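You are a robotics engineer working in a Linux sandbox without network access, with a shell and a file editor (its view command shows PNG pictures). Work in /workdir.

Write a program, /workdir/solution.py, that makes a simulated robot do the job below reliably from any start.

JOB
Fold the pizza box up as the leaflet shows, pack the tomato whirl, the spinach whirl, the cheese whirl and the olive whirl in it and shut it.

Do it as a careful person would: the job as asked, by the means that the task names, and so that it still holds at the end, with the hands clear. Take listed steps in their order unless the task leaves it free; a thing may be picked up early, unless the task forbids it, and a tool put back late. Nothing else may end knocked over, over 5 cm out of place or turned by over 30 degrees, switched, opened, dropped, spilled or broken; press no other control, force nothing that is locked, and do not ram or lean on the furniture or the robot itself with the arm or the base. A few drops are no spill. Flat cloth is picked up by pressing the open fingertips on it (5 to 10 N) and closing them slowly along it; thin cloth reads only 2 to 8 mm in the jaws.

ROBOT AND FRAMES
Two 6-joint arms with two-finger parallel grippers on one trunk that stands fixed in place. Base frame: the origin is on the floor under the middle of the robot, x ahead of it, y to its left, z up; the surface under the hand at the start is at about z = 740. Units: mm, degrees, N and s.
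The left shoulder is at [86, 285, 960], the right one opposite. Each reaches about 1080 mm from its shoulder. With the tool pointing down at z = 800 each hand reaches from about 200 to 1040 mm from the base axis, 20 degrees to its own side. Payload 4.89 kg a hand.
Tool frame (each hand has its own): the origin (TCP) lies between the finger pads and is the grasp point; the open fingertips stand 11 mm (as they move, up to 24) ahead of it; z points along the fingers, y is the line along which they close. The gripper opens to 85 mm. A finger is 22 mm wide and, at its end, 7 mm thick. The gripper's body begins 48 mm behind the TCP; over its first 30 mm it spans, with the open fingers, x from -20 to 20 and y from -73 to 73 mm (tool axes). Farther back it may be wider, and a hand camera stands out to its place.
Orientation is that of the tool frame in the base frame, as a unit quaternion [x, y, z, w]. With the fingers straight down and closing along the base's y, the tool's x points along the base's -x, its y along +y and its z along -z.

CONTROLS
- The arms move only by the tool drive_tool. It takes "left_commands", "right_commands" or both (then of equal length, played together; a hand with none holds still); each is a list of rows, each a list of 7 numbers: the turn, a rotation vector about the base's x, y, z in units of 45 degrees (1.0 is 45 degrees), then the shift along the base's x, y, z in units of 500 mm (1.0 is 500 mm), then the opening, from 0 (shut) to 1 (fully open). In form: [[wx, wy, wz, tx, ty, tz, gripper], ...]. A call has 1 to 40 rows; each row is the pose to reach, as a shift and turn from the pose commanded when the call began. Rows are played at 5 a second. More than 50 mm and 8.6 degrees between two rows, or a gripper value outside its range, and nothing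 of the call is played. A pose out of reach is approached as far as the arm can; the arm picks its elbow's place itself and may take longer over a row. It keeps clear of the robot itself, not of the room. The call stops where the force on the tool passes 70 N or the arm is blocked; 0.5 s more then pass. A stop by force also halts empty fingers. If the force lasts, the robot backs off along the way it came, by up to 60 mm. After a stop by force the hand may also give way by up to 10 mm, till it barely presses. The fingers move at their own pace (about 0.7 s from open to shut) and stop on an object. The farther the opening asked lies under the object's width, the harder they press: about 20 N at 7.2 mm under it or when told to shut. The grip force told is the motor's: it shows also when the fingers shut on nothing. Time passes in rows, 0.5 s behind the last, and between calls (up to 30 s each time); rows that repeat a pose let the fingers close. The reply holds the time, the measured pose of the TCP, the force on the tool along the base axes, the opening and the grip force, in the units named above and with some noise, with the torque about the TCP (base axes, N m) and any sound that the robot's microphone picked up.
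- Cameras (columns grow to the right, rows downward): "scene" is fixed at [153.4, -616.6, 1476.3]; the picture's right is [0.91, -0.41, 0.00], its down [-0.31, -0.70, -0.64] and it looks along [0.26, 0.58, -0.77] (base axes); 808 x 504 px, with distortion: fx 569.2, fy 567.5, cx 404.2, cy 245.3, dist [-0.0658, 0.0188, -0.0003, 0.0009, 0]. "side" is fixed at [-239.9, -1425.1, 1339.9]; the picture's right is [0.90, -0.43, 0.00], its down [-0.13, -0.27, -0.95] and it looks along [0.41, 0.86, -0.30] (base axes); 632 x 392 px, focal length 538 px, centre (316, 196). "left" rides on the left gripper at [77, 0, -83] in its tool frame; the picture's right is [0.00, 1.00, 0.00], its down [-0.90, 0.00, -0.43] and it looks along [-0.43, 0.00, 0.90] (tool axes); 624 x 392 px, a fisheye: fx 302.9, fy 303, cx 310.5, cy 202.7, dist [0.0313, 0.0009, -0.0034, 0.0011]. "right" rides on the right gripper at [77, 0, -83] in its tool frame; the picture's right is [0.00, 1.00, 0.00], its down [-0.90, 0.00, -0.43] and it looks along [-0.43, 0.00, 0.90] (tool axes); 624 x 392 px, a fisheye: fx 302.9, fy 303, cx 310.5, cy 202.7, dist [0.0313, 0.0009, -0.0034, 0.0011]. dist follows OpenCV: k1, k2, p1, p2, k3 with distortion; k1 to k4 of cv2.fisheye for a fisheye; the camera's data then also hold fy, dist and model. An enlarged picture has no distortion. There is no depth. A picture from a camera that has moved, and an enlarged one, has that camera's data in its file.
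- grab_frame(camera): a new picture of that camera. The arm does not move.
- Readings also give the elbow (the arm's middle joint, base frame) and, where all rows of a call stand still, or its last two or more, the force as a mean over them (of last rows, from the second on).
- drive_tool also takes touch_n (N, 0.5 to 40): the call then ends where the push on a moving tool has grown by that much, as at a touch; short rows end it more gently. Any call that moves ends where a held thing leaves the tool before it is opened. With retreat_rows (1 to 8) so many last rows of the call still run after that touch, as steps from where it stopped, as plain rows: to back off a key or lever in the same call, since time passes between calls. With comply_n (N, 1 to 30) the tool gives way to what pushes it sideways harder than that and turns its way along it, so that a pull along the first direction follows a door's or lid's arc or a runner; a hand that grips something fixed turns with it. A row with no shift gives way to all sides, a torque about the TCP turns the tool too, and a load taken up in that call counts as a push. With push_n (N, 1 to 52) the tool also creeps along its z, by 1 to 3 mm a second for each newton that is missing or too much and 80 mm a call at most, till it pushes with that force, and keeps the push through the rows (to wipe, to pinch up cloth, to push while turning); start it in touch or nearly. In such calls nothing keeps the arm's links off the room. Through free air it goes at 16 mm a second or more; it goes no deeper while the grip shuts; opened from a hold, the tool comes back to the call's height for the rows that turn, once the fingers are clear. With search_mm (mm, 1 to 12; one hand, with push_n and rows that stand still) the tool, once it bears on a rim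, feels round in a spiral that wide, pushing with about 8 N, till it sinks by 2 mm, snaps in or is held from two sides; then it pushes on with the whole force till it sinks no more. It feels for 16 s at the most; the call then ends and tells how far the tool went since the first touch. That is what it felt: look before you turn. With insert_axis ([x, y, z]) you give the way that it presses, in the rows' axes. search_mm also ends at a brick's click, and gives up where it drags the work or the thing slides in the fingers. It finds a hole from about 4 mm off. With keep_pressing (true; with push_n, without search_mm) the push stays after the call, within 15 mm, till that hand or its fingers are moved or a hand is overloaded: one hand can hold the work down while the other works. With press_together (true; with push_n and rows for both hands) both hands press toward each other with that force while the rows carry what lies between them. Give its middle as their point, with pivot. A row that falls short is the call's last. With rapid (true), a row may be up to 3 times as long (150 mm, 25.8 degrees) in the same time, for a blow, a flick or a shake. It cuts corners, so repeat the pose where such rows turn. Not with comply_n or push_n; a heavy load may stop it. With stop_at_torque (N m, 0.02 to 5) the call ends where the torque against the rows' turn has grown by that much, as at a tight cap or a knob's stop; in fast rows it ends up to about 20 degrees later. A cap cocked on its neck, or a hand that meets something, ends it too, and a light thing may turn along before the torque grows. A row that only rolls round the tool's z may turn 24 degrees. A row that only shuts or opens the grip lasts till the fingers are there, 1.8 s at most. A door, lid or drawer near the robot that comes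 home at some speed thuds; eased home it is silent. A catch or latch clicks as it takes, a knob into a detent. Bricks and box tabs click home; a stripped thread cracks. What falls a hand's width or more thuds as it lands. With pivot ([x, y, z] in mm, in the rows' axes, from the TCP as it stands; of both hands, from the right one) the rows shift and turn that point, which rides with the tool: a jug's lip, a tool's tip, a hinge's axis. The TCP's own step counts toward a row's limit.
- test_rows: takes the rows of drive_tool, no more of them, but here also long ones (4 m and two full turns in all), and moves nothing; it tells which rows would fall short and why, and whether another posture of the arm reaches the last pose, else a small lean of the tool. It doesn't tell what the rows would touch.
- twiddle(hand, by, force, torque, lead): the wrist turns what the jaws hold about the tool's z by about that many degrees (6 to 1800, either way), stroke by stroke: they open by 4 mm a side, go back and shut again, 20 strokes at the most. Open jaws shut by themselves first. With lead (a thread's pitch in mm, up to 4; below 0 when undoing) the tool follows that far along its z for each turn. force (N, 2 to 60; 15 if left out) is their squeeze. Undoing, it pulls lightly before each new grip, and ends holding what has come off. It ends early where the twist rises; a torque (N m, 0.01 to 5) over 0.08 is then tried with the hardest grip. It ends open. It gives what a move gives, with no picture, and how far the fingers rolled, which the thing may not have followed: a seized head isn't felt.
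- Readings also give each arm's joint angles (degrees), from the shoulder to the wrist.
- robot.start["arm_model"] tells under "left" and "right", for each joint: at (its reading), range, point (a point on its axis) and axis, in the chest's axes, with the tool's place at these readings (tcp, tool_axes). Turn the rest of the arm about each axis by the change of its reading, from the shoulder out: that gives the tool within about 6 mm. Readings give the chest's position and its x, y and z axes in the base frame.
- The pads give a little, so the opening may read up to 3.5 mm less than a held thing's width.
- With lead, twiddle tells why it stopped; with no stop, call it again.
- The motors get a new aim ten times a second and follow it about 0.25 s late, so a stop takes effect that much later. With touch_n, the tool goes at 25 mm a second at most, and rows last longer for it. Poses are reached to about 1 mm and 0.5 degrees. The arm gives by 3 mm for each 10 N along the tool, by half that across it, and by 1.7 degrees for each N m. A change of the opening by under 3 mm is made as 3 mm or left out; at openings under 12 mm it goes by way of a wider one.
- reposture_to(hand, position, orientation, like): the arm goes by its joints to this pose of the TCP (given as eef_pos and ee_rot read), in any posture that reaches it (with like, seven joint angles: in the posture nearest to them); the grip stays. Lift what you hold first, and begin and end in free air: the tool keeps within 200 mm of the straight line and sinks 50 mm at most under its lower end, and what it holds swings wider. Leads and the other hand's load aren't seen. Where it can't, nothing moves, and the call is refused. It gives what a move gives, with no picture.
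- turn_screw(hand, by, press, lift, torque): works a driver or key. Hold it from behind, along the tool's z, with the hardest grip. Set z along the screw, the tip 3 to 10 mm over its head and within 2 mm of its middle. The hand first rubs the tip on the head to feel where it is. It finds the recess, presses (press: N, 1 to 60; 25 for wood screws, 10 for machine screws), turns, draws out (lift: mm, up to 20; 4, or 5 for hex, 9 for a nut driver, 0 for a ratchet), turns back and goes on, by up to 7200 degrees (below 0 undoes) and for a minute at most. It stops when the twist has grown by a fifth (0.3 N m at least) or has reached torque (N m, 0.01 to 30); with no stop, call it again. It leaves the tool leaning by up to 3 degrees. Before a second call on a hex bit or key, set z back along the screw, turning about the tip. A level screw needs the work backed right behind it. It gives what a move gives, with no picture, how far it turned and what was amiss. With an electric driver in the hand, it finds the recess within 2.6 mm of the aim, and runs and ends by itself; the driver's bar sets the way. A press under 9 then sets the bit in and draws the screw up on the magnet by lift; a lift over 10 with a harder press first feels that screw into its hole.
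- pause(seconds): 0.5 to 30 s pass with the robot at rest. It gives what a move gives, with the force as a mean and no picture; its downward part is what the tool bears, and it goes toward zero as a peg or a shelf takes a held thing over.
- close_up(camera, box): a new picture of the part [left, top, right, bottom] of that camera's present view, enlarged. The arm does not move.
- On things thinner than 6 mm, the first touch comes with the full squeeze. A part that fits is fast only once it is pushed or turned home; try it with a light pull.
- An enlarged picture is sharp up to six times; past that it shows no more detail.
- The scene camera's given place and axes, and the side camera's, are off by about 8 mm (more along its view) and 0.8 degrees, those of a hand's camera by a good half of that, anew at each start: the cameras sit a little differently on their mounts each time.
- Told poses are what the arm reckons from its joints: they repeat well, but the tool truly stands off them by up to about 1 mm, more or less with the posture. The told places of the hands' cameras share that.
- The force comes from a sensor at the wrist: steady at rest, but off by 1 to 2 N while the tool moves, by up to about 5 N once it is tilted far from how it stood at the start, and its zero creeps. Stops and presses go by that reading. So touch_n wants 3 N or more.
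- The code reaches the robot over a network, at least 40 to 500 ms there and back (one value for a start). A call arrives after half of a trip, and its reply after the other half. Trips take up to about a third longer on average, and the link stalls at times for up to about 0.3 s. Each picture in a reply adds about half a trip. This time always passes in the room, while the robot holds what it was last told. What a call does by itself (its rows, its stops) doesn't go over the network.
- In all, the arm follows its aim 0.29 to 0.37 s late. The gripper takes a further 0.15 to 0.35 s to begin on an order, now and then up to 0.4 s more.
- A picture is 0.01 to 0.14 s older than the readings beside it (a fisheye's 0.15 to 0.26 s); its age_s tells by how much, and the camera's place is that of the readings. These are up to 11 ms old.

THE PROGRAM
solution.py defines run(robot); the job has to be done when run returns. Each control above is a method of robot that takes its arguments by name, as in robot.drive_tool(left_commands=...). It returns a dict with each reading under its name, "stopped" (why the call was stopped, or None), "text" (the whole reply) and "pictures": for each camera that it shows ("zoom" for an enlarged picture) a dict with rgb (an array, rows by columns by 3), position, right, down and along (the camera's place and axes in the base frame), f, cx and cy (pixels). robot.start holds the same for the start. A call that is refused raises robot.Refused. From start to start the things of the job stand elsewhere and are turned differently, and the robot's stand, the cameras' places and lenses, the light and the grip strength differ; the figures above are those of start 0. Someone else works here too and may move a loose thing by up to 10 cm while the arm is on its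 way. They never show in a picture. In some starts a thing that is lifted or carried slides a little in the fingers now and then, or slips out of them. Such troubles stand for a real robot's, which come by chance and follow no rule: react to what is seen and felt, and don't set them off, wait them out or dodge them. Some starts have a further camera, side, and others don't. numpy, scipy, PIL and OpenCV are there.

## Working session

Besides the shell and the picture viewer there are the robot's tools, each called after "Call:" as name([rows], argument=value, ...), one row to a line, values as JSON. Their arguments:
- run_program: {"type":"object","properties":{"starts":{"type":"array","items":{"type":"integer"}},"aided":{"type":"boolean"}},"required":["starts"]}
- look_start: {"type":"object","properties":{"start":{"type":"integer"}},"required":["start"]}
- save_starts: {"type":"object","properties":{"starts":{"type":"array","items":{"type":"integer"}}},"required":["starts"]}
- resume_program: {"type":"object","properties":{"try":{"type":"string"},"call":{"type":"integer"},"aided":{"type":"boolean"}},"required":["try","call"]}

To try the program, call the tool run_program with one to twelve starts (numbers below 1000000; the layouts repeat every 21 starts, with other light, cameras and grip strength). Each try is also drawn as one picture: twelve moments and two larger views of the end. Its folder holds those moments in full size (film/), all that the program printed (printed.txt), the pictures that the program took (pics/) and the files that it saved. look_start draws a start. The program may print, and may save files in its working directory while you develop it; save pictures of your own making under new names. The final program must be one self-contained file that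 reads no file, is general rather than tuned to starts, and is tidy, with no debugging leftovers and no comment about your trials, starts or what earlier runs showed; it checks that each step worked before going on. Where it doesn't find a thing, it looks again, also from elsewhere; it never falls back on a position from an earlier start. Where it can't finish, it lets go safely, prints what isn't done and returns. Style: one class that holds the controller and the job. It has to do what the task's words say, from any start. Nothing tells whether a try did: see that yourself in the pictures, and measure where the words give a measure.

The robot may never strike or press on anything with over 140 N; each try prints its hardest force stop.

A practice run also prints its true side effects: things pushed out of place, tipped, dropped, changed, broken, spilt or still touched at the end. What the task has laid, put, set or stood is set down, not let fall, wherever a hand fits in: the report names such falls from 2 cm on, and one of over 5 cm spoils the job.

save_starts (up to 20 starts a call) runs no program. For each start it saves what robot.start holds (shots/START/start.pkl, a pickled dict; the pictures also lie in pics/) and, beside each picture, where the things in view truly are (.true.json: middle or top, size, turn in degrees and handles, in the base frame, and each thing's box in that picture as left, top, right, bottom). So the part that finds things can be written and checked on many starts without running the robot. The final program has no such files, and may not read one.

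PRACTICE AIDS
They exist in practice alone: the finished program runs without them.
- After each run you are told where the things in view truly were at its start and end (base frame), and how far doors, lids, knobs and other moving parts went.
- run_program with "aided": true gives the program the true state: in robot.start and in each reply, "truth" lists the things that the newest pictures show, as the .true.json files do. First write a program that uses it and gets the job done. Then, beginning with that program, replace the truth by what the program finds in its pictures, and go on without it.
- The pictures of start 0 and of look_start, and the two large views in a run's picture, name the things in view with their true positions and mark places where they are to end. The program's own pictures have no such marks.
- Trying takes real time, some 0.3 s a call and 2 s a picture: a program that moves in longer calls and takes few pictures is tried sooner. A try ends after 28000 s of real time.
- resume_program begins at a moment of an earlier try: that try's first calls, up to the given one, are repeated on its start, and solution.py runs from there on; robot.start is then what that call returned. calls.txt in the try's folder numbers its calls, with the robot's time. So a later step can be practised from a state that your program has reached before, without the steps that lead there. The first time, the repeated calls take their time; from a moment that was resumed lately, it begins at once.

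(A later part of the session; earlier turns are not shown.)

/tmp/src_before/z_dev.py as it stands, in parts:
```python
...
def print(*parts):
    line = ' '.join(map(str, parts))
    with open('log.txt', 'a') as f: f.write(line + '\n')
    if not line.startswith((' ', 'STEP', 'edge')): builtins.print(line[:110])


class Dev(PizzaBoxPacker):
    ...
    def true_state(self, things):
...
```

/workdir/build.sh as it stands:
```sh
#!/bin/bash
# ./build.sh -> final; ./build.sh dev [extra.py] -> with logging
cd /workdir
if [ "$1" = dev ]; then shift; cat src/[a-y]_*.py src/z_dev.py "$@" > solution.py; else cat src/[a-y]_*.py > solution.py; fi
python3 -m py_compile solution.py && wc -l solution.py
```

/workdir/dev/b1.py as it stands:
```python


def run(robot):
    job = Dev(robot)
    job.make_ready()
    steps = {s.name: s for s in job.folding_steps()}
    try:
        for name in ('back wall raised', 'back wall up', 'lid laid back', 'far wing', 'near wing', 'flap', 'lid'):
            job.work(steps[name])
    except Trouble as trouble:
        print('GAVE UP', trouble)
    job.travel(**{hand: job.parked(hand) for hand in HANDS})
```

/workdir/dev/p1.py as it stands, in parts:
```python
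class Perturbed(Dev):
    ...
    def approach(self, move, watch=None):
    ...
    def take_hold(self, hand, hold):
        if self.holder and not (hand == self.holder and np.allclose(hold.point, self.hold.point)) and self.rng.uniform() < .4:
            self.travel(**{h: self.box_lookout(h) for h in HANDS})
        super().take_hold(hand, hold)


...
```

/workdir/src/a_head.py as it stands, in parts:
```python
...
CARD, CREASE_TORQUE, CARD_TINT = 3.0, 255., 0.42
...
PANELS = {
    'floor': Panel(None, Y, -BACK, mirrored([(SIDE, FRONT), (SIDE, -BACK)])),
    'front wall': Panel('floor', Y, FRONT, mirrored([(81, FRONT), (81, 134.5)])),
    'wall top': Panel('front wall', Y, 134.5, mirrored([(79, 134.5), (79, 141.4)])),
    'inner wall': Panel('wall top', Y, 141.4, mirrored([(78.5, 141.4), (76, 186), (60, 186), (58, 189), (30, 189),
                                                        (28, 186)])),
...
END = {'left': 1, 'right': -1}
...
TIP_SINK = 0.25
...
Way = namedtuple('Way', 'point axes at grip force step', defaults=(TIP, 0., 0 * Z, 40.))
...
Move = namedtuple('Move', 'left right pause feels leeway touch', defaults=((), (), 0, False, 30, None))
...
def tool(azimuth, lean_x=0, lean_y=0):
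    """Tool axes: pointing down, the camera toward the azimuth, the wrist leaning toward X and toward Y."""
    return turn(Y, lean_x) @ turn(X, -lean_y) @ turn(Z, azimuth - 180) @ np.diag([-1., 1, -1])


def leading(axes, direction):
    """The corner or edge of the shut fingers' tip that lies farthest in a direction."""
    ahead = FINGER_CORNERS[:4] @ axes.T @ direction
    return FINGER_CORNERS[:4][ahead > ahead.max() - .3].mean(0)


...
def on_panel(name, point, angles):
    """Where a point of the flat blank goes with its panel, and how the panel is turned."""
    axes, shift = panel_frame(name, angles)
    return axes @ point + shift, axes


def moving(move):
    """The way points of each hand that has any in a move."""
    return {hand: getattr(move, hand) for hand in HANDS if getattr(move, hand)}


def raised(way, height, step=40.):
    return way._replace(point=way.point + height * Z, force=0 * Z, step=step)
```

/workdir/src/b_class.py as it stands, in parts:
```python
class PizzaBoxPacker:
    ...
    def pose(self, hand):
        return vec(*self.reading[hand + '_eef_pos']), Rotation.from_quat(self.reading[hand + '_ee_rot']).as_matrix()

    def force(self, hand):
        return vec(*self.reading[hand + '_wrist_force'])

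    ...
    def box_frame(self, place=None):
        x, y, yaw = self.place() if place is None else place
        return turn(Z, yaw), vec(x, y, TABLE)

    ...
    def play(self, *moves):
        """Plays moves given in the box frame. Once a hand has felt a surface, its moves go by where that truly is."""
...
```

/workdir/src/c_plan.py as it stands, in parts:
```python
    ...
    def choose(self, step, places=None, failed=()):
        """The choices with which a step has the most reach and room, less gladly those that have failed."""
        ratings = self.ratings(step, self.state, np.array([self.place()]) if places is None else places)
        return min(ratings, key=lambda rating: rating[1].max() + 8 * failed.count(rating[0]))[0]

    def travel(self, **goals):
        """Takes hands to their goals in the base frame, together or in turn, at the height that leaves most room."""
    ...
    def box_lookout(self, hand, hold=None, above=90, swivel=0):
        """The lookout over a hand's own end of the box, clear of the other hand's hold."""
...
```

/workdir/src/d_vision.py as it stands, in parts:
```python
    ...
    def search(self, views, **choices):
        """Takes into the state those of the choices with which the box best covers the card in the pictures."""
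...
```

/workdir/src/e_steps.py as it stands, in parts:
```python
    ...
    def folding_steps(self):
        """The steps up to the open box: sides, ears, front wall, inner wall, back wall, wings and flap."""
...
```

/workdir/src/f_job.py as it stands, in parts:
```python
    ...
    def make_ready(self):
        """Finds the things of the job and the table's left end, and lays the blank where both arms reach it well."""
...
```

```bash
cd /workdir; dev/sec.sh 067_start637 'near wing' | cut -c1-200; echo; dev/sec.sh 067_start637 'far wing' | cut -c1-200; echo;  dev/sec.sh 067_start643 'near side' | cut -c1-200; grep -h '^edge' runs/067*/log.txt; cat dev/sec.sh dev/steps.sh
```

```text
STEP near wing #185 hand=left lean=30 swing=0 t437
 #189 r [0.4 -0.4 0.5] [-0.5 0.3 0.6] bw=6 [0. -0.7 -0.3]
 #190 r [0.3 -0. 0.2] [-0.2 0.3 0.6] [0. -0.7 -0.3]
 #191 r [-2.1 -0. -0.3] [-1.9 2.5 45.8] [0. -0.4 -0.3]
 #195 l [-0.2 0.7 -0.3] [-3.1 -0.7 6.2] nfe=90 [-0.4 -0.1 -0.2]
 #196 l [2. 0.1 1.1] [-15.3 -3.7 0. ] [-0.4 -0.1 -0.2]
 #198 l [1.6 0.8 0.2] [-1.3 -2.2 -0.3] [-0.7 -0.1 -0.3]
 #199 l [0.6 0.6 0.4] [-0.6 -1.8 -0.4] [-0.7 -0.1 -0.3]
STEP near wing #202 hand=left lean=30 swing=0 t477
 #204 l [-0.3 0. -0.1] [-3. -1. 7.1] nfe=90 [-0.7 -0.2 -0.3]
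 #205 l [2.3 0.2 0.9] [-15.1 -2.6 0.6] [-0.7 -0.2 -0.3]
 #207 l [1.8 0.5 0.6] [-0.8 -1.9 0.3] [-0.7 -0.2 -0.3]
 #208 l [0.2 -0.1 0.1] [-0.4 -1.7 -0.2] [-0.7 -0.2 -0.3]
STEP near wing #211 hand=left lean=30 swing=0 t504
 #213 l [-0.2 0.5 -0.4] [-2.1 -1.2 6.6] nfe=90 [-0.8 -0.4 -0.3]
 #214 l [2.4 0.6 1.1] [-14.9 -1.1 1.8] [-0.8 -0.4 -0.3]
 #216 l [1.9 1.2 0.3] [-0.7 -1.8 0.8] [-0.8 -0.4 -0.3]
 #217 l [0.1 0.1 0.1] [-0.4 -1.7 0.6] [-0.8 -0.4 -0.3]
STEP near wing #220 hand=left lean=30 swing=0 t532
 #222 l [-0.3 0.2 -0.3] [-4. -2.3 7.4] nfe=90 [-0.8 -0.5 -0.3]
 #223 l [2.2 0.8 1.1] [-14.5 -2.1 1.2] [-0.8 -0.5 -0.3]
 #225 l [1.7 0.4 0.1] [-0.9 -0.9 0.9] [-0.8 -0.5 -0.3]
 #226 l [0.2 -0.3 0.6] [-0.6 -1.9 0.8] [-0.8 -0.5 -0.3]
STEP near wing #229 hand=left lean=30 swing=0 t560
 #231 l [-0.4 0.1 -0.2] [-0.9 -2.2 6.9] nfe=90 [-0.7 -0.6 -0.3]
 #232 l [2. 0.4 1.1] [-14.9 -2.1 1. ] [-0.7 -0.4 -0.4]
 #234 l [2.3 0.7 0.5] [-1.7 -1.8 0.8] [-0.7 -0.1 -0.2]
 #235 l [0.4 -0.5 0.1] [-0.2 -1.8 0.7] [-0.7 -0.1 -0.2]
GAVE UP it does not stay as it should

STEP far wing #169 hand=right lean=0 swing=30 t401
 #173 l [-0.4 0. 0.1] [-0.1 -2.3 1.1] [1.5 -0.5 -0.4]
 #174 l [-0.2 0.1 0.1] [-0.4 -2.2 0.5] iw=89 [1.5 -0.5 -0.4]
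 #175 l [-1.4 0.3 -0. ] [-2.5 -0.8 49.5] [1.5 -0.5 -0.4]
 #179 r [-0.8 -0.3 -0.1] [15.4 -1.3 3.4] [0.3 0.4 -0. ]
 #181 r [-0.7 -0.3 0.6] [3. -0.3 3.4] fw=102 [0.2 0.7 0. ]
 #182 r [0.5 -0.2 0.3] [-0.4 0.1 0. ] fw=54 [0.2 0.7 0. ]

STEP near side #46 hand=right lean=0 swing=0 t97
 #50 l [-0.3 -0.2 -0.1] [-1.9 -0.3 0.6] [-0.5 0.2 0.3]
 #51 l [0.2 -0.1 -0. ] [-1.5 -0.1 0.8] [-0.5 0.2 0.3]
 #52 l [-2. 0.2 -0.4] [-4.9 -2. 49.2] [-0.5 0.2 0.3]
 #56 r [-0. -0.1 -0.1] [-1.3 -0.8 4.8] [-0.7 0.4 0.3]
 #57 r [2.4 -0. 0.9] [-15.8 -0.4 -0.1] [-0.7 0.4 0.3]
 #59 r [1.1 -0.1 -1.1] [-0.5 -0.6 0.2] [-0.7 0.4 0.3]
 #60 r [0.4 -0.4 0.8] [0.2 -0.4 0. ] [-0.7 0.4 0.3]
STEP near side #63 hand=right lean=0 swing=0 t137
 #65 r [0. -0.3 -0.1] [-0.6 -0.4 4.1] [-0.3 0.3 0.1]
 #66 r [4.1 0.4 2.6] [-5.1 -0.6 5.6] [-0.3 0.3 0.1]
near side: the right hand does not feel what it should
STEP near side #70 hand=right lean=15 swing=0 t152
 #72 r [0.1 -0.5 -0.2] [-1. -2.1 5.1] [-0.2 0.5 0.1]
 #73 r [1.8 0.2 0.6] [-15.4 -1.6 0. ] [-0.2 0.5 0.1]
 #75 r [1.1 -0.5 -1.4] [0.3 -0.8 -0.4] ns=4 [-0.2 0.3 -0.1]
 #76 r [0.1 -0.4 0.5] [0.2 -1.3 -0.2] [-0.2 0.3 -0.1]
STEP near side #79 hand=right lean=15 swing=0 t179
 #81 r [0.1 0.2 -0.3] [0.7 -1.1 5.4] [-0. 0.2 0.1]
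 #82 r [1.4 -0.1 0.7] [-19.3 -2.3 1.8] [-0.4 0.2 0.1]
 #84 r [-0.2 -0.3 1.2] [-6.4 -1.7 8. ] ns=147 nfe=-28 nbe=-28 [-0.8 0.2 -0.1]
 #85 r [0.6 -0.4 0.4] [-0. -0.8 -0.4] ns=86 nfe=-12 nbe=-12 [-0.8 0.2 -0.1]
edge [  0.  580.9] wall 632 place [690.9  13.3   0. ] mounts [ -0.    3.5 -10.1  -0.3   0.4  -0.3] [ 3.8 -5.1 -3.2  0.1  0.2 -0.7]
edge [-45.  531.4] wall 730 place [ 575.9 -288.7  -33. ] mounts [ 1.6 -3.   2.5 -0.1  0.1  0.3] [-1.6  1.5  7.9 -0.1  0.4  0.4]
edge [  0.  580.9] wall 676 place [705.9  66.6   0. ] mounts [-6.4  3.1  1.3 -0.2  0.1 -0.4] [ 4.   0.7 -8.1  0.1  0.1  0.1]
#!/bin/bash
# dev/sec.sh RUN 'step name' : log lines of that step, without fits
awk -v s="STEP $2" 'index($0,"STEP")==1{on=(index($0,s)==1)} on' /workdir/runs/$1/log.txt | grep -v '^ fit' | sed 's/\[ */[/g; s/  */ /g' | cut -c1-190
#!/bin/bash
# repeated steps and lowest fit per run
for r in /workdir/runs/$1*; do echo -n "$(basename $r): "; grep '^STEP' $r/log.txt | sed 's/^STEP //; s/ #.*//' | uniq -c | awk '$1>1{$1=$1"x"; printf "%s; ", $0}'; echo -n " low fits: "; grep '^ fit' $r/log.txt | awk '{split($1,a,"#"); if($2>m[a[2]]) m[a[2]]=$2} END{for(k in m) if(m[k]<.78) printf "#%s=%s ",k,m[k]}'; echo; done
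```

```bash
cd /workdir && ls -t dev/k*.py dev/b1.py | head -20; grep -l "TIP_SINK\|sink" dev/k*.py dev/b1.py; cat dev/k7.py; echo ----; cat dev/k8.py; ls runs | grep '^06[01]'
```

```text
dev/k12.py
dev/k11.py
dev/k10.py
dev/k9.py
dev/b1.py
dev/k8.py
dev/k7.py
dev/k6.py
dev/k5.py
dev/k4.py
dev/k3.py
dev/k2.py
dev/k1.py
def run(robot):
    job = Dev(robot)
    for hand in HANDS:
        e = END[hand]
        for label, axes in (('hold0', tool(90*e, 0, 20*e)), ('hold30', turn(Z, 30*e) @ tool(90*e, 0, 20*e)), ('vert180', tool(180)), ('vert90', tool(90*e)), ('lean15', tool(180, -15))):
            for z in (742, 850, 950):
                out = []
                for y in (100, 200, 300, 380) if hand == 'left' else (100, 200, 300, 400, 500):
                    p0, R0 = job.pose(hand)
                    tcps = [vec(x, y * e, z) - axes @ TIP for x in range(480, 180, -10)]
                    rows = [[*(turn_between(R0, axes) / 45).tolist(), *((t - p0) / 500).tolist(), 0.] for t in tcps]
                    text = robot.test_rows(**{hand + '_commands': rows})['text']
                    import re
                    m = re.search(r'rows? (\d+)', text)
                    if label == 'hold0' and z == 742 and y == 300: print(text[:600])
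                    if m:
                        t = tcps[int(m.group(1)) - 1]
                        out.append('%d:x%d s%.0f %s' % (y, t[0], job.posture(hand, t, axes).slack, 'B' if 'body' in text else '?'))
                    else: out.append('%d:free' % y)
                print(hand, label, z, *out, sep=' | ')
----
def go_on(job):
    for name in ('inner wall', 'back wall', 'lid laid back', 'far wing', 'near wing', 'flap', 'lid'):
        job.work(job.steps[name])
060_start5
061_start11
```

```bash
cd /workdir && cat > dev/t30.py <<'E'
import re, glob, sys
import numpy as np
rows=[]
for f in sorted(glob.glob('runs/06[3-7]*/log.txt')):
    txt=open(f).read()
    for sec in txt.split('STEP ')[1:]:
        head=sec.split('\n')[0]
        name=head.split(' #')[0]
        if name not in ('far side','near side','far wing','near wing','flap'): continue
        lines=[l for l in sec.split('\n') if l.startswith('  #')]
        P=[]
        for l in lines:
            v=re.findall(r'\[([^\]]*)\]',l); h=l.split()[1]
            P.append((h,np.array(v[0].split(),float),np.array(v[1].split(),float),l))
        hand=re.search('hand=(\w)',head).group(1)
        P=[p for p in P if p[0]==hand]
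        k=[i for i,p in enumerate(P) if 3<p[2][2]<10 and np.hypot(*p[2][:2])<6]
        if not k or k[0]+1>=len(P) : continue
        i=k[0]
        if np.hypot(*P[i+1][2][:2])<2: continue
        ok=len(P)>i+2 and bool(re.search(r'=(\d{3}|9\d)',re.sub(r'(nfe|iw|ffe|nbe|fbe|wt)=\d+','',P[i+2][3])))
        rows.append((name,ok,f[5:18],head.split('hand=')[1].rsplit(' ',1)[0],P[i][1][2],P[i][2][2],P[i+1][1],P[i+1][2],P[-1][1][2],P[-1][2][2]))
np.set_printoptions(precision=1,suppress=True)
for r in sorted(rows,key=lambda r:(r[0],r[1],r[4]+r[6][2])):
    print(r[0],'ok ' if r[1] else 'BAD',r[2],r[3].replace('lean=','').replace('swing=',''),'card %.1f %.1f'%r[4:6],r[6],r[7],'tot %.1f'%(r[4]+r[6][2]),'free %.1f %.1f'%r[8:])
E
python dev/t30.py 2>/dev/null | awk '{print}' | grep -c . ; python dev/t30.py 2>/dev/null | grep BAD; python dev/t30.py 2>/dev/null | grep ' ok ' | awk '{k=$1" "$2; for(i=1;i<=NF;i++) if($i=="tot"){s[k]=s[k]" "$(i+1)}} END{for(k in s) print k, s[k]}'
```

```text
113
far side BAD 063_start16/l left 15 0 card -0.3 6.7 [-1.1  0.4  1. ] [16.3 -0.3  2.2] tot 0.7 free 0.4 0.1
far side BAD 065_start423/ left 0 0 card 0.3 6.4 [-1.6  0.6  1. ] [19.1 -2.1  1.3] tot 1.3 free -0.3 -0.3
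far side BAD 063_start9/lo left 0 0 card -0.1 6.1 [-4.6 -0.2  3. ] [ 4.4 -0.1  7.8] tot 2.9 free 3.0 7.8
far side BAD 065_start420/ left 0 0 card -0.2 4.4 [-6.7 -0.7  3.1] [3.6 1.1 9.1] tot 2.9 free 3.1 9.1
far wing BAD 065_start428/ right 0 0 card 0.3 6.0 [-0.4 -0.   1.4] [19.6  0.7  1. ] tot 1.7 free -0.2 -0.2
near side BAD 067_start643/ right 15 0 card -0.2 5.1 [1.8 0.2 0.6] [-15.4  -1.6   0. ] tot 0.4 free 0.5 -0.2
near side BAD 067_start643/ right 0 0 card -0.1 4.8 [ 2.4 -0.   0.9] [-15.8  -0.4  -0.1] tot 0.8 free 0.8 0.0
near side BAD 067_start643/ right 0 0 card -0.1 4.1 [4.1 0.4 2.6] [-5.1 -0.6  5.6] tot 2.5 free 2.6 5.6
near wing BAD 065_start431/ left 30 0 card -0.4 7.3 [1.8 0.1 0.5] [-16.7  -1.1   1.3] tot 0.1 free 0.1 1.5
near wing BAD 067_start637/ left 30 0 card -0.4 6.6 [2.4 0.6 1.1] [-14.9  -1.1   1.8] tot 0.7 free 0.1 0.6
near wing BAD 067_start637/ left 30 0 card -0.3 6.2 [2.  0.1 1.1] [-15.3  -3.7   0. ] tot 0.8 free 0.4 -0.4
near wing BAD 067_start637/ left 30 0 card -0.1 7.1 [2.3 0.2 0.9] [-15.1  -2.6   0.6] tot 0.8 free 0.1 -0.2
near wing BAD 067_start637/ left 30 0 card -0.3 7.4 [2.2 0.8 1.1] [-14.5  -2.1   1.2] tot 0.8 free 0.6 0.8
near wing BAD 067_start637/ left 30 0 card -0.2 6.9 [2.  0.4 1.1] [-14.9  -2.1   1. ] tot 0.9 free 0.1 0.7
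near side  -1.2 -0.8 -0.8 -0.7 -0.4 -0.2 -0.2 -0.1 -0.1 0.0 0.0 0.1 0.1 0.1 0.1 0.2 0.2 0.3 0.3 0.3 0.4 0.4 0.5 0.7 0.8 1.0
far wing  -0.5 -0.4 -0.2 -0.2 -0.1 0.0 0.1 0.2 0.2 0.3 0.3 0.4 0.5 0.5 0.5 1.1 1.5
far side  -1.0 -0.7 -0.3 -0.1 0.0 0.0 0.0 0.0 0.0 0.2 0.2 0.2 0.2 0.3 0.3 0.3 0.5 0.5 0.5 0.6 0.6 0.8 0.9 0.9 1.0 1.3
flap ok  -0.7 -0.3 -0.1 -0.1 0.0 0.0 0.1 0.1 0.2 0.2 0.2 0.2 0.2 0.2 0.2 0.3 0.3 0.3 0.4 0.4 0.8 0.8 0.9
near wing  0.1 0.1 0.5 0.7 0.7 0.7 2.0
```

```bash
cd /workdir && cat > dev/k13.py <<'E'
def trial(job, name, edge, hand, lean, squeeze, dz):
    panel = PANELS[name]
    axes = tool(90 * END[hand], 0, lean * END[hand])
    at = leading(axes, -panel.outward - Z)
    bending = CREASE_TORQUE / (edge @ panel.outward - panel.crease)

    def push(angle=0, out=0, squeeze=0, bend=0, step=40):
        point, turned = on_panel(name, edge + out * panel.outward + (dz - TIP_SINK) * Z, {name: angle})
        return Way(point, axes, at, force=turned @ (squeeze * panel.outward - bend * bending * Z), step=step)
    beside = raised(push(out=8), .8, 8)
    meet = [raised(beside, 12), beside, raised(push(out=2), .6, 4), push(step=2), push(squeeze=squeeze, step=2.5)]
    on_card = raised(push(out=-12), CARD + TIP_SINK - dz, 3)._replace(force=5 * Z)
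    lift = [push(a, 0, squeeze, a / 22) for a in (5, 10, 15, 18)]
    moves = [Move(**{hand: [raised(on_card, 15), raised(on_card, 8), on_card]}, feels=True),
             Move(**{hand: [raised(on_card, 10), *meet]}, feels=True),
             Move(**{hand: lift + lift[-1:] * 2}),
             Move(**{hand: [push(10, 0, squeeze * .7, .3), push(4, 0, squeeze * .3), push(4, 8), raised(push(0, 8), 15)]})]
    job.rec = []
    try:
        job.play(*moves)
    except Trouble as t:
        print(' TROUBLE', t)
        with suppress(Trouble):
            job.go(Move(**{hand: [raised(job.stands[hand], 15, 5)]}))
    r = job.rec
    if len(r) >= 3:
        print(' T', name.replace(' ', '_'), hand, lean, squeeze, dz, *('%.1f' % v for v in (r[0][0][2], r[1][0] @ -panel.outward, r[1][0][2], r[1][1] @ panel.outward, r[1][1][2], r[2][1] @ panel.outward, r[2][1][2], r[2][2].get(name, -9), r[0][2].get(name, -9))))


class Exp(Dev):
    verbose = False
    rec = []

    def go(self, move):
        super().go(move)
        axes, origin = self.box_frame()
        for hand in moving(move):
            way = getattr(move, hand)[-1]; p, R = self.pose(hand)
            self.rec.append(((p + R @ way.at - way.point) @ axes, self.force(hand) @ axes, self.true_state(self.truth)))


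def run(robot):
    job = Exp(robot)
    job.make_ready()
    steps = {s.name: s for s in job.folding_steps()}
    for name in ('near wing', 'far wing', 'far side'):
        step = steps[name]
        ch = job.choose(step)
        hand = ch['hand']
        edge = step.planner.args[1][hand][0]
        holder, hold, moves = step.planner(job.state, **ch)
        try:
            job.take_hold(holder, hold)
            job.approach(moves[0])
            for dz in (0, .6, 1.2):
                for squeeze in (18, 14, 11):
                    if not job.holder:
                        job.take_hold(holder, hold); job.approach(moves[0])
                    trial(job, name, edge, hand, ch['lean'], squeeze, dz)
        except Trouble as t:
            print('GAVE UP', name, t)
        job.travel(**{hand: job.box_lookout(hand, job.hold)})
E
./build.sh dev dev/k13.py
```

```text
1523 solution.py
```

Call:
run_program(starts=[637,431,428,643,630,423], aided=true)

```text
start 637: the program ran to its end; ended at 343 s after 169 calls; force stops 0; side effects: pizza box is still touched; picture: runs/068_start637/film.png
truly, at the start (base frame, mm): pizza box middle [703.0, -395.0, 741.0], turned 155.0 degrees; tomato whirl middle [935.0, -159.0, 761.0], turned -77.0 degrees; pizza box inside top [702.0, -396.0, 743.0], turned 155.0 degrees; spinach whirl middle [915.0, -75.0, 761.0], turned -7.0 degrees; cheese whirl middle [847.0, -180.0, 761.0], turned 63.0 degrees; olive whirl middle [827.0, -96.0, 761.0], turned 133.0 degrees; pizza box right back ear middle [560.0, -449.0, 741.0], turned to 0.0 degrees (shut 90.0, open 0.0); pizza box right side middle [607.0, -349.0, 741.0], turned to 0.0 degrees (shut 90.0, open 0.0); pizza box back wall middle [655.0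, -495.0, 741.0], turned to -0.0 degrees (shut 90.0, open 0.0); pizza box right lid wing middle [522.0, -552.0, 741.0], turned to 0.0 degrees (shut 90.0, open 0.0); pizza box lid middle [610.0, -590.0, 741.0], turned to 0.0 degrees (shut 90.0, open 0.0); pizza box right front ear middle [655.0, -248.0, 741.0], turned to -0.0 degrees (shut 90.0, open 0.0); pizza box left back ear middle [751.0, -539.0, 741.0], turned to 0.0 degrees (shut 90.0, open 0.0); pizza box left side middle [798.0, -440.0, 741.0], turned to 0.0 degrees (shut 90.0, open 0.0); pizza box front wall middle [750.0, -294.0, 741.0], turned to -0.0 degrees (shut 90.0, open 0.0); pizza box left lid wing middle [695.0, -634.0, 741.0], turned to 0.0 degrees (shut 90.0, open 0.0)
truly, at the end (base frame, mm): pizza box middle [580.0, -290.0, 741.0], turned 146.0 degrees; tomato whirl middle [935.0, -159.0, 761.0], turned -77.0 degrees; pizza box inside top [579.0, -291.0, 743.0], turned 146.0 degrees; spinach whirl middle [915.0, -75.0, 761.0], turned -7.0 degrees; cheese whirl middle [847.0, -180.0, 761.0], turned 63.0 degrees; olive whirl middle [827.0, -96.0, 761.0], turned 133.0 degrees; pizza box front wall middle [641.0, -198.0, 741.0], turned to 0.1 degrees (shut 90.0, open 0.0); pizza box wall top middle [657.0, -175.0, 742.0], turned to 0.7 degrees (shut 90.0, open 0.0); pizza box inner wall middle [672.0, -153.0, 742.0], turned to 0.0 degrees (shut 90.0, open 0.0); pizza box right front ear middle [555.0, -138.0, 742.0], turned to 0.1 degrees (shut 90.0, open 0.0); pizza box left front ear middle [730.0, -255.0, 745.0], turned to 0.2 degrees (shut 90.0, open 0.0); pizza box right side middle [492.0, -231.0, 742.0], turned to 0.2 degrees (shut 90.0, open 0.0); pizza box left side middle [667.0,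 -348.0, 745.0], turned to 9.2 degrees (shut 90.0, open 0.0); pizza box lid middle [459.0, -469.0, 742.0], turned to -0.0 degrees (shut 90.0, open 0.0); pizza box back wall middle [518.0, -382.0, 741.0], turned to 0.0 degrees (shut 90.0, open 0.0); pizza box right lid wing middle [378.0, -419.0, 745.0], turned to 10.5 degrees (shut 90.0, open 0.0)
truly, parts that move: pizza box right back ear turns from 90 (shut) to 0 (open) degrees: 0 at the start, 0 to 0 on the way, 0 at the end; pizza box right side turns from 90 (shut) to 0 (open) degrees: 0 at the start, 0 to 0.2 on the way, 0.2 at the end; pizza box back wall turns from 90 (shut) to 0 (open) degrees: -0 at the start, -0.3 to -0 on the way, 0 at the end; pizza box right lid wing turns from 90 (shut) to 0 (open) degrees: 0 at the start, 0 to 25.8 on the way, 10.5 at the end; pizza box lid turns from 90 (shut) to 0 (open) degrees: 0 at the start, 0 to 0.3 on the way, -0 at the end; pizza box right front ear turns from 90 (shut) to 0 (open) degrees: -0 at the start, -0 to 0.1 on the way, 0.1 at the end; pizza box left back ear turns from 90 (shut) to 0 (open) degrees: 0 at the start, 0 to 0.1 on the way, 0.1 at the end; pizza box left side turns from 90 (shut) to 0 (open) degrees: 0 at the start, 0 to 23.1 on the way, 9.2 at the end

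start 431: the program ran to its end; ended at 373 s after 165 calls; force stops 0; side effects: pizza box is still touched; picture: runs/068_start431/film.png
truly, at the start (base frame, mm): pizza box middle [622.0, -404.0, 741.0], turned 131.0 degrees; tomato whirl middle [823.0, -160.0, 761.0], turned 160.0 degrees; pizza box inside top [621.0, -405.0, 743.0], turned 131.0 degrees; spinach whirl middle [904.0, -190.0, 761.0], turned -130.0 degrees; cheese whirl middle [854.0, -76.0, 761.0], turned -60.0 degrees; olive whirl middle [935.0, -105.0, 761.0], turned 10.0 degrees; pizza box right back ear middle [470.0, -397.0, 741.0], turned to 0.0 degrees (shut 90.0, open 0.0); pizza box right side middle [553.0, -324.0, 741.0], turned to 0.0 degrees (shut 90.0, open 0.0); pizza box back wall middle [539.0, -477.0, 741.0], turned to -0.0 degrees (shut 90.0, open 0.0); pizza box right lid wing middle [395.0, -477.0, 741.0], turned to 0.0 degrees (shut 90.0, open 0.0); pizza box right front ear middle [637.0, -250.0, 741.0], turned to -0.0 degrees (shut 90.0, open 0.0); pizza box lid middle [460.0, -547.0, 741.0], turned to 0.0 degrees (shut 90.0, open 0.0); pizza box front wall middle [706.0, -330.0, 741.0], turned to -0.0 degrees (shut 90.0, open 0.0); pizza box left back ear middle [609.0, -556.0, 741.0], turned to 0.0 degrees (shut 90.0, open 0.0); pizza box left side middle [692.0, -483.0, 741.0], turned to 0.0 degrees (shut 90.0, open 0.0); pizza box wall top middle [726.0, -312.0, 741.0], turned to -0.0 degrees (shut 90.0, open 0.0)
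truly, at the end (base frame, mm): pizza box middle [570.0, -307.0, 741.0], turned 144.0 degrees; tomato whirl middle [823.0, -160.0, 761.0], turned 160.0 degrees; pizza box inside top [569.0, -309.0, 743.0], turned 144.0 degrees; spinach whirl middle [904.0, -190.0, 761.0], turned -130.0 degrees; cheese whirl middle [854.0, -76.0, 761.0], turned -60.0 degrees; olive whirl middle [935.0, -105.0, 761.0], turned 10.0 degrees; pizza box front wall middle [635.0, -218.0, 741.0], turned to 0.1 degrees (shut 90.0, open 0.0); pizza box wall top middle [651.0, -195.0, 742.0], turned to 0.6 degrees (shut 90.0, open 0.0); pizza box inner wall middle [667.0, -174.0, 742.0], turned to -0.0 degrees (shut 90.0, open 0.0); pizza box right front ear middle [551.0, -154.0, 742.0], turned to 0.0 degrees (shut 90.0, open 0.0); pizza box left front ear middle [721.0, -278.0, 744.0], turned to 0.1 degrees (shut 90.0, open 0.0); pizza box right side middle [485.0, -245.0, 741.0], turned to 0.1 degrees (shut 90.0, open 0.0); pizza box left side middle [655.0, -369.0, 744.0], turned to 6.8 degrees (shut 90.0, open 0.0); pizza box lid middle [443.0, -482.0, 742.0], turned to -0.0 degrees (shut 90.0, open 0.0); pizza box back wall middle [505.0, -397.0, 741.0], turned to 0.0 degrees (shut 90.0, open 0.0); pizza box right lid wing middle [364.0, -429.0, 745.0], turned to 10.4 degrees (shut 90.0, open 0.0)
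truly, parts that move: pizza box right back ear turns from 90 (shut) to 0 (open) degrees: 0 at the start, 0 to 0 on the way, 0 at the end; pizza box right side turns from 90 (shut) to 0 (open) degrees: 0 at the start, 0 to 0.1 on the way, 0.1 at the end; pizza box back wall turns from 90 (shut) to 0 (open) degrees: -0 at the start, -0.2 to -0 on the way, 0 at the end; pizza box right lid wing turns from 90 (shut) to 0 (open) degrees: 0 at the start, 0 to 26.3 on the way, 10.4 at the end; pizza box right front ear turns from 90 (shut) to 0 (open) degrees: -0 at the start, -0 to 0.1 on the way, 0 at the end; pizza box lid turns from 90 (shut) to 0 (open) degrees: 0 at the start, 0 to 0.3 on the way, -0 at the end; pizza box front wall turns from 90 (shut) to 0 (open) degrees: -0 at the start, -0 to 0.1 on the way, 0.1 at the end; pizza box left back ear turns from 90 (shut) to 0 (open) degrees: 0 at the start, 0 to 0 on the way, 0 at the end

start 428: the program ran to its end; ended at 313 s after 149 calls; force stops 0; side effects: pizza box is still touched; picture: runs/068_start428/film.png
truly, at the start (base frame, mm): pizza box middle [749.0, 106.0, 741.0], turned 176.0 degrees; tomato whirl middle [823.0, 564.0, 761.0], turned 10.0 degrees; pizza box inside top [748.0, 104.0, 743.0], turned 176.0 degrees; spinach whirl middle [739.0, 548.0, 761.0], turned 80.0 degrees; cheese whirl middle [839.0, 475.0, 761.0], turned 150.0 degrees; olive whirl middle [755.0, 460.0, 761.0], turned -140.0 degrees; pizza box right back ear middle [636.0, 3.0, 741.0], turned to 0.0 degrees (shut 90.0, open 0.0); pizza box right lid wing middle [638.0, -106.0, 741.0], turned to 0.0 degrees (shut 90.0, open 0.0); pizza box right side middle [643.0, 113.0, 741.0], turned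 to 0.0 degrees (shut 90.0, open 0.0); pizza box back wall middle [741.0, -5.0, 741.0], turned to -0.0 degrees (shut 90.0, open 0.0); pizza box lid middle [733.0, -110.0, 741.0], turned to 0.0 degrees (shut 90.0, open 0.0); pizza box lid flap middle [726.0, -210.0, 741.0], turned to 0.0 degrees (shut 90.0, open 0.0); pizza box right front ear middle [651.0, 225.0, 741.0], turned to -0.0 degrees (shut 90.0, open 0.0); pizza box left lid wing middle [828.0, -120.0, 741.0], turned to 0.0 degrees (shut 90.0, open 0.0); pizza box left back ear middle [846.0, -11.0, 741.0], turned to 0.0 degrees (shut 90.0, open 0.0); pizza box front wall middle [756.0, 216.0, 741.0], turned to -0.0 degrees (shut 90.0, open 0.0)
truly, at the end (base frame, mm): pizza box middle [712.0, 71.0, 741.0], turned -179.0 degrees; tomato whirl middle [823.0, 564.0, 761.0], turned 10.0 degrees; pizza box inside top [713.0, 70.0, 743.0], turned -179.0 degrees; spinach whirl middle [739.0, 548.0, 761.0], turned 80.0 degrees; cheese whirl middle [839.0, 475.0, 761.0], turned 150.0 degrees; olive whirl middle [755.0, 460.0, 761.0], turned -140.0 degrees; pizza box back wall middle [714.0, -40.0, 742.0], turned to 0.6 degrees (shut 90.0, open 0.0); pizza box right back ear middle [609.0, -41.0, 742.0], turned to 0.6 degrees (shut 90.0, open 0.0); pizza box right side middle [607.0, 69.0, 742.0], turned to 0.2 degrees (shut 90.0, open 0.0); pizza box left back ear middle [819.0, -37.0, 745.0], turned to 0.5 degrees (shut 90.0, open 0.0); pizza box left side middle [818.0, 73.0, 745.0], turned to 9.4 degrees (shut 90.0, open 0.0); pizza box lid middle [716.0, -145.0, 742.0], turned to -0.7 degrees (shut 90.0, open 0.0); pizza box front wall middle [711.0, 182.0, 742.0], turned to 0.1 degrees (shut 90.0, open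 0.0); pizza box wall top middle [710.0, 209.0, 742.0], turned to 0.3 degrees (shut 90.0, open 0.0); pizza box inner wall middle [710.0, 236.0, 742.0], turned to -0.0 degrees (shut 90.0, open 0.0); pizza box right front ear middle [605.0, 182.0, 742.0], turned to 0.1 degrees (shut 90.0, open 0.0)
truly, parts that move: pizza box right back ear turns from 90 (shut) to 0 (open) degrees: 0 at the start, 0 to 0.6 on the way, 0.6 at the end; pizza box right lid wing turns from 90 (shut) to 0 (open) degrees: 0 at the start, 0 to 26.6 on the way, 10.7 at the end; pizza box right side turns from 90 (shut) to 0 (open) degrees: 0 at the start, 0 to 0.2 on the way, 0.2 at the end; pizza box back wall turns from 90 (shut) to 0 (open) degrees: -0 at the start, -0.2 to 0.6 on the way, 0.6 at the end; pizza box lid turns from 90 (shut) to 0 (open) degrees: 0 at the start, -0.7 to 0.3 on the way, -0.7 at the end; pizza box lid flap turns from 90 (shut) to 0 (open) degrees: 0 at the start, 0 to 0.2 on the way, 0.2 at the end; pizza box right front ear turns from 90 (shut) to 0 (open) degrees: -0 at the start, -0 to 0.1 on the way, 0.1 at the end; pizza box left lid wing turns from 90 (shut) to 0 (open) degrees: 0 at the start, 0 to 25.3 on the way, 8.6 at the end

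start 643: the program ran to its end; ended at 331 s after 159 calls; force stops 0; side effects: pizza box is still touched; picture: runs/068_start643/film.png
truly, at the start (base frame, mm): pizza box middle [784.0, 66.0, 741.0], turned -178.0 degrees; tomato whirl middle [792.0, 393.0, 761.0], turned -64.0 degrees; pizza box inside top [784.0, 65.0, 743.0], turned -178.0 degrees; spinach whirl middle [754.0, 470.0, 761.0], turned 6.0 degrees; cheese whirl middle [712.0, 353.0, 761.0], turned 76.0 degrees; olive whirl middle [673.0, 430.0, 761.0], turned 146.0 degrees; pizza box right back ear middle [681.0, -47.0, 741.0], turned to 0.0 degrees (shut 90.0, open 0.0); pizza box right side middle [678.0, 63.0, 741.0], turned to 0.0 degrees (shut 90.0, open 0.0); pizza box right lid wing middle [695.0, -156.0, 741.0], turned to 0.0 degrees (shut 90.0, open 0.0); pizza box back wall middle [787.0, -44.0, 741.0], turned to -0.0 degrees (shut 90.0, open 0.0); pizza box right front ear middle [675.0, 176.0, 741.0], turned to -0.0 degrees (shut 90.0, open 0.0); pizza box lid middle [790.0, -150.0, 741.0], turned to 0.0 degrees (shut 90.0, open 0.0); cooling board middle [733.0, 411.0, 745.0], turned -64.0 degrees; pizza box front wall middle [780.0, 177.0, 741.0], turned to -0.0 degrees (shut 90.0, open 0.0); pizza box lid flap middle [793.0, -251.0, 741.0], turned to 0.0 degrees (shut 90.0, open 0.0); pizza box wall top middle [779.0, 205.0, 741.0], turned to -0.0 degrees (shut 90.0, open 0.0)
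truly, at the end (base frame, mm): pizza box middle [705.0, 67.0, 741.0], turned -178.0 degrees; tomato whirl middle [792.0, 393.0, 761.0], turned -64.0 degrees; pizza box inside top [705.0, 65.0, 743.0], turned -178.0 degrees; spinach whirl middle [754.0, 470.0, 761.0], turned 6.0 degrees; cheese whirl middle [712.0, 353.0, 761.0], turned 76.0 degrees; olive whirl middle [673.0, 430.0, 761.0], turned 146.0 degrees; pizza box back wall middle [708.0, -44.0, 742.0], turned to 0.5 degrees (shut 90.0, open 0.0); pizza box right back ear middle [602.0, -46.0, 742.0], turned to 0.5 degrees (shut 90.0, open 0.0); pizza box left back ear middle [813.0, -40.0, 746.0], turned to 0.4 degrees (shut 90.0, open 0.0); pizza box right side middle [599.0, 64.0, 742.0], turned to 0.2 degrees (shut 90.0, open 0.0); pizza box left side middle [810.0, 70.0, 745.0], turned to 9.6 degrees (shut 90.0, open 0.0); pizza box lid middle [711.0, -149.0, 742.0], turned to -0.5 degrees (shut 90.0, open 0.0); pizza box front wall middle [702.0, 178.0, 742.0], turned to -0.0 degrees (shut 90.0, open 0.0); pizza box wall top middle [701.0, 205.0, 742.0], turned to 0.4 degrees (shut 90.0, open 0.0); pizza box inner wall middle [700.0, 232.0, 742.0], turned to -0.0 degrees (shut 90.0, open 0.0); pizza box right front ear middle [596.0, 177.0, 742.0], turned to 0.0 degrees (shut 90.0, open 0.0)
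truly, parts that move: pizza box right back ear turns from 90 (shut) to 0 (open) degrees: 0 at the start, 0 to 0.5 on the way, 0.5 at the end; pizza box right side turns from 90 (shut) to 0 (open) degrees: 0 at the start, 0 to 0.2 on the way, 0.2 at the end; pizza box right lid wing turns from 90 (shut) to 0 (open) degrees: 0 at the start, 0 to 26.2 on the way, 10.6 at the end; pizza box back wall turns from 90 (shut) to 0 (open) degrees: -0 at the start, -0.2 to 0.5 on the way, 0.5 at the end; pizza box right front ear turns from 90 (shut) to 0 (open) degrees: -0 at the start, -0 to 0.1 on the way, 0 at the end; pizza box lid turns from 90 (shut) to 0 (open) degrees: 0 at the start, -0.5 to 0.3 on the way, -0.5 at the end; pizza box front wall turns from 90 (shut) to 0 (open) degrees: -0 at the start, -0 to -0 on the way, -0 at the end; pizza box lid flap turns from 90 (shut) to 0 (open) degrees: 0 at the start, 0 to 0.2 on the way, 0.2 at the end

start 630: the program ran to its end; ended at 375 s after 165 calls; force stops 0; side effects: pizza box is still touched; picture: runs/068_start630/film.png
truly, at the start (base frame, mm): pizza box middle [422.0, -52.0, 741.0], turned 170.0 degrees; tomato whirl middle [551.0, 178.0, 761.0], turned -112.0 degrees; pizza box inside top [422.0, -54.0, 743.0], turned 170.0 degrees; spinach whirl middle [583.0, 257.0, 761.0], turned -42.0 degrees; cheese whirl middle [468.0, 211.0, 761.0], turned 28.0 degrees; olive whirl middle [500.0, 291.0, 761.0], turned 98.0 degrees; pizza box left side middle [526.0, -71.0, 741.0], turned to 0.0 degrees (shut 90.0, open 0.0); pizza box left back ear middle [506.0, -180.0, 741.0], turned to 0.0 degrees (shut 90.0, open 0.0); pizza box back wall middle [402.0, -161.0, 741.0], turned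 to -0.0 degrees (shut 90.0, open 0.0); box leaflet middle [753.0, 11.0, 873.0], turned -91.0 degrees; pizza box left front ear middle [546.0, 39.0, 741.0], turned to -0.0 degrees (shut 90.0, open 0.0); pizza box left lid wing middle [477.0, -285.0, 741.0], turned to 0.0 degrees (shut 90.0, open 0.0); pizza box lid middle [383.0, -265.0, 741.0], turned to -0.0 degrees (shut 90.0, open 0.0); pizza box front wall middle [442.0, 57.0, 741.0], turned to -0.0 degrees (shut 90.0, open 0.0); pizza box wall top middle [447.0, 83.0, 741.0], turned to -0.0 degrees (shut 90.0, open 0.0); pizza box right side middle [318.0, -33.0, 741.0], turned to 0.0 degrees (shut 90.0, open 0.0)
truly, at the end (base frame, mm): pizza box middle [412.0, -67.0, 741.0], turned 179.0 degrees; tomato whirl middle [551.0, 178.0, 761.0], turned -112.0 degrees; pizza box inside top [412.0, -69.0, 743.0], turned 179.0 degrees; spinach whirl middle [583.0, 257.0, 761.0], turned -42.0 degrees; cheese whirl middle [468.0, 211.0, 761.0], turned 28.0 degrees; olive whirl middle [500.0, 291.0, 761.0], turned 98.0 degrees; pizza box back wall middle [410.0, -178.0, 742.0], turned to 0.5 degrees (shut 90.0, open 0.0); pizza box right back ear middle [304.0, -175.0, 742.0], turned to 0.5 degrees (shut 90.0, open 0.0); pizza box left back ear middle [515.0, -180.0, 745.0], turned to 0.7 degrees (shut 90.0, open 0.0); pizza box right side middle [306.0, -65.0, 742.0], turned to 0.2 degrees (shut 90.0, open 0.0); pizza box left side middle [517.0, -70.0, 745.0], turned to 8.6 degrees (shut 90.0, open 0.0); pizza box lid middle [408.0, -284.0, 742.0], turned to -0.6 degrees (shut 90.0, open 0.0); pizza box front wall middle [414.0, 43.0, 742.0], turned to 0.0 degrees (shut 90.0, open 0.0); pizza box wall top middle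 [415.0, 71.0, 742.0], turned to 0.4 degrees (shut 90.0, open 0.0); pizza box inner wall middle [415.0, 98.0, 742.0], turned to -0.0 degrees (shut 90.0, open 0.0); pizza box right lid wing middle [312.0, -285.0, 745.0], turned to 10.7 degrees (shut 90.0, open 0.0)
truly, parts that move: pizza box left side turns from 90 (shut) to 0 (open) degrees: 0 at the start, 0 to 23.8 on the way, 8.6 at the end; pizza box left back ear turns from 90 (shut) to 0 (open) degrees: 0 at the start, 0 to 0.7 on the way, 0.7 at the end; pizza box back wall turns from 90 (shut) to 0 (open) degrees: -0 at the start, -0.2 to 0.5 on the way, 0.5 at the end; pizza box left front ear turns from 90 (shut) to 0 (open) degrees: -0 at the start, -0 to 0.1 on the way, 0.1 at the end; pizza box left lid wing turns from 90 (shut) to 0 (open) degrees: 0 at the start, 0 to 24 on the way, 7.8 at the end; pizza box lid turns from 90 (shut) to 0 (open) degrees: -0 at the start, -0.6 to 0.3 on the way, -0.6 at the end; pizza box front wall turns from 90 (shut) to 0 (open) degrees: -0 at the start, -0 to -0 on the way, 0 at the end; pizza box wall top turns from 90 (shut) to 0 (open) degrees: -0 at the start, -0 to 0.6 on the way, 0.4 at the end

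start 423: the program ran to its end; ended at 358 s after 157 calls; force stops 0; side effects: pizza box is still touched; picture: runs/068_start423/film.png
truly, at the start (base frame, mm): pizza box middle [777.0, -61.0, 741.0], turned 178.0 degrees; tomato whirl middle [718.0, 378.0, 761.0], turned 106.0 degrees; pizza box inside top [777.0, -63.0, 743.0], turned 178.0 degrees; spinach whirl middle [742.0, 295.0, 761.0], turned 176.0 degrees; cheese whirl middle [805.0, 403.0, 761.0], turned -114.0 degrees; olive whirl middle [829.0, 321.0, 761.0], turned -44.0 degrees; pizza box right side middle [672.0, -58.0, 741.0], turned to 0.0 degrees (shut 90.0, open 0.0); pizza box right back ear middle [669.0, -168.0, 741.0], turned to 0.0 degrees (shut 90.0, open 0.0); pizza box right front ear middle [675.0, 54.0, 741.0], turned to -0.0 degrees (shut 90.0, open 0.0); pizza box right lid wing middle [676.0, -278.0, 741.0], turned to 0.0 degrees (shut 90.0, open 0.0); pizza box back wall middle [774.0, -172.0, 741.0], turned to -0.0 degrees (shut 90.0, open 0.0); pizza box front wall middle [781.0, 50.0, 741.0], turned to -0.0 degrees (shut 90.0, open 0.0); pizza box wall top middle [781.0, 77.0, 741.0], turned to -0.0 degrees (shut 90.0, open 0.0); cooling board middle [773.0, 349.0, 745.0], turned 106.0 degrees; pizza box lid middle [771.0, -277.0, 741.0], turned to 0.0 degrees (shut 90.0, open 0.0); pizza box inner wall middle [782.0, 104.0, 741.0], turned to 0.0 degrees (shut 90.0, open 0.0)
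truly, at the end (base frame, mm): pizza box middle [657.0, -58.0, 741.0], turned -178.0 degrees; tomato whirl middle [718.0, 378.0, 761.0], turned 106.0 degrees; pizza box inside top [657.0, -60.0, 743.0], turned -178.0 degrees; spinach whirl middle [742.0, 295.0, 761.0], turned 176.0 degrees; cheese whirl middle [805.0, 403.0, 761.0], turned -114.0 degrees; olive whirl middle [829.0, 321.0, 761.0], turned -44.0 degrees; pizza box back wall middle [659.0, -169.0, 742.0], turned to 0.6 degrees (shut 90.0, open 0.0); pizza box right back ear middle [554.0, -171.0, 742.0], turned to 0.7 degrees (shut 90.0, open 0.0); pizza box left back ear middle [765.0, -165.0, 745.0], turned to 0.6 degrees (shut 90.0, open 0.0); pizza box right side middle [551.0, -61.0, 742.0], turned to 0.3 degrees (shut 90.0, open 0.0); pizza box left side middle [762.0, -55.0, 745.0], turned to 8.8 degrees (shut 90.0, open 0.0); pizza box lid middle [662.0, -274.0, 742.0], turned to -0.6 degrees (shut 90.0, open 0.0); pizza box front wall middle [654.0, 53.0, 742.0], turned to 0.1 degrees (shut 90.0, open 0.0); pizza box wall top middle [653.0, 80.0, 742.0], turned to 0.6 degrees (shut 90.0, open 0.0); pizza box inner wall middle [652.0, 107.0, 742.0], turned to -0.0 degrees (shut 90.0, open 0.0); pizza box right lid wing middle [567.0, -280.0, 745.0], turned to 9.6 degrees (shut 90.0, open 0.0)
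truly, parts that move: pizza box right side turns from 90 (shut) to 0 (open) degrees: 0 at the start, 0 to 0.3 on the way, 0.3 at the end; pizza box right back ear turns from 90 (shut) to 0 (open) degrees: 0 at the start, 0 to 0.7 on the way, 0.7 at the end; pizza box right front ear turns from 90 (shut) to 0 (open) degrees: -0 at the start, -0 to 0.1 on the way, 0.1 at the end; pizza box right lid wing turns from 90 (shut) to 0 (open) degrees: 0 at the start, 0 to 25.1 on the way, 9.6 at the end; pizza box back wall turns from 90 (shut) to 0 (open) degrees: -0 at the start, -0.3 to 0.6 on the way, 0.6 at the end; pizza box front wall turns from 90 (shut) to 0 (open) degrees: -0 at the start, -0 to 0.1 on the way, 0.1 at the end; pizza box wall top turns from 90 (shut) to 0 (open) degrees: -0 at the start, -0 to 0.8 on the way, 0.6 at the end; pizza box lid turns from 90 (shut) to 0 (open) degrees: 0 at the start, -0.6 to 0.3 on the way, -0.6 at the end
```

```bash
cd /workdir; for r in runs/068_*; do echo $r; grep -E '^ T|GAVE' $r/log.txt | cut -c1-100| awk '{printf "%s\n", $0}' | sed 's/^ T //' ; done | column -t | cut -c1-120 | head -180
```

```text
bash: column: command not found
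```

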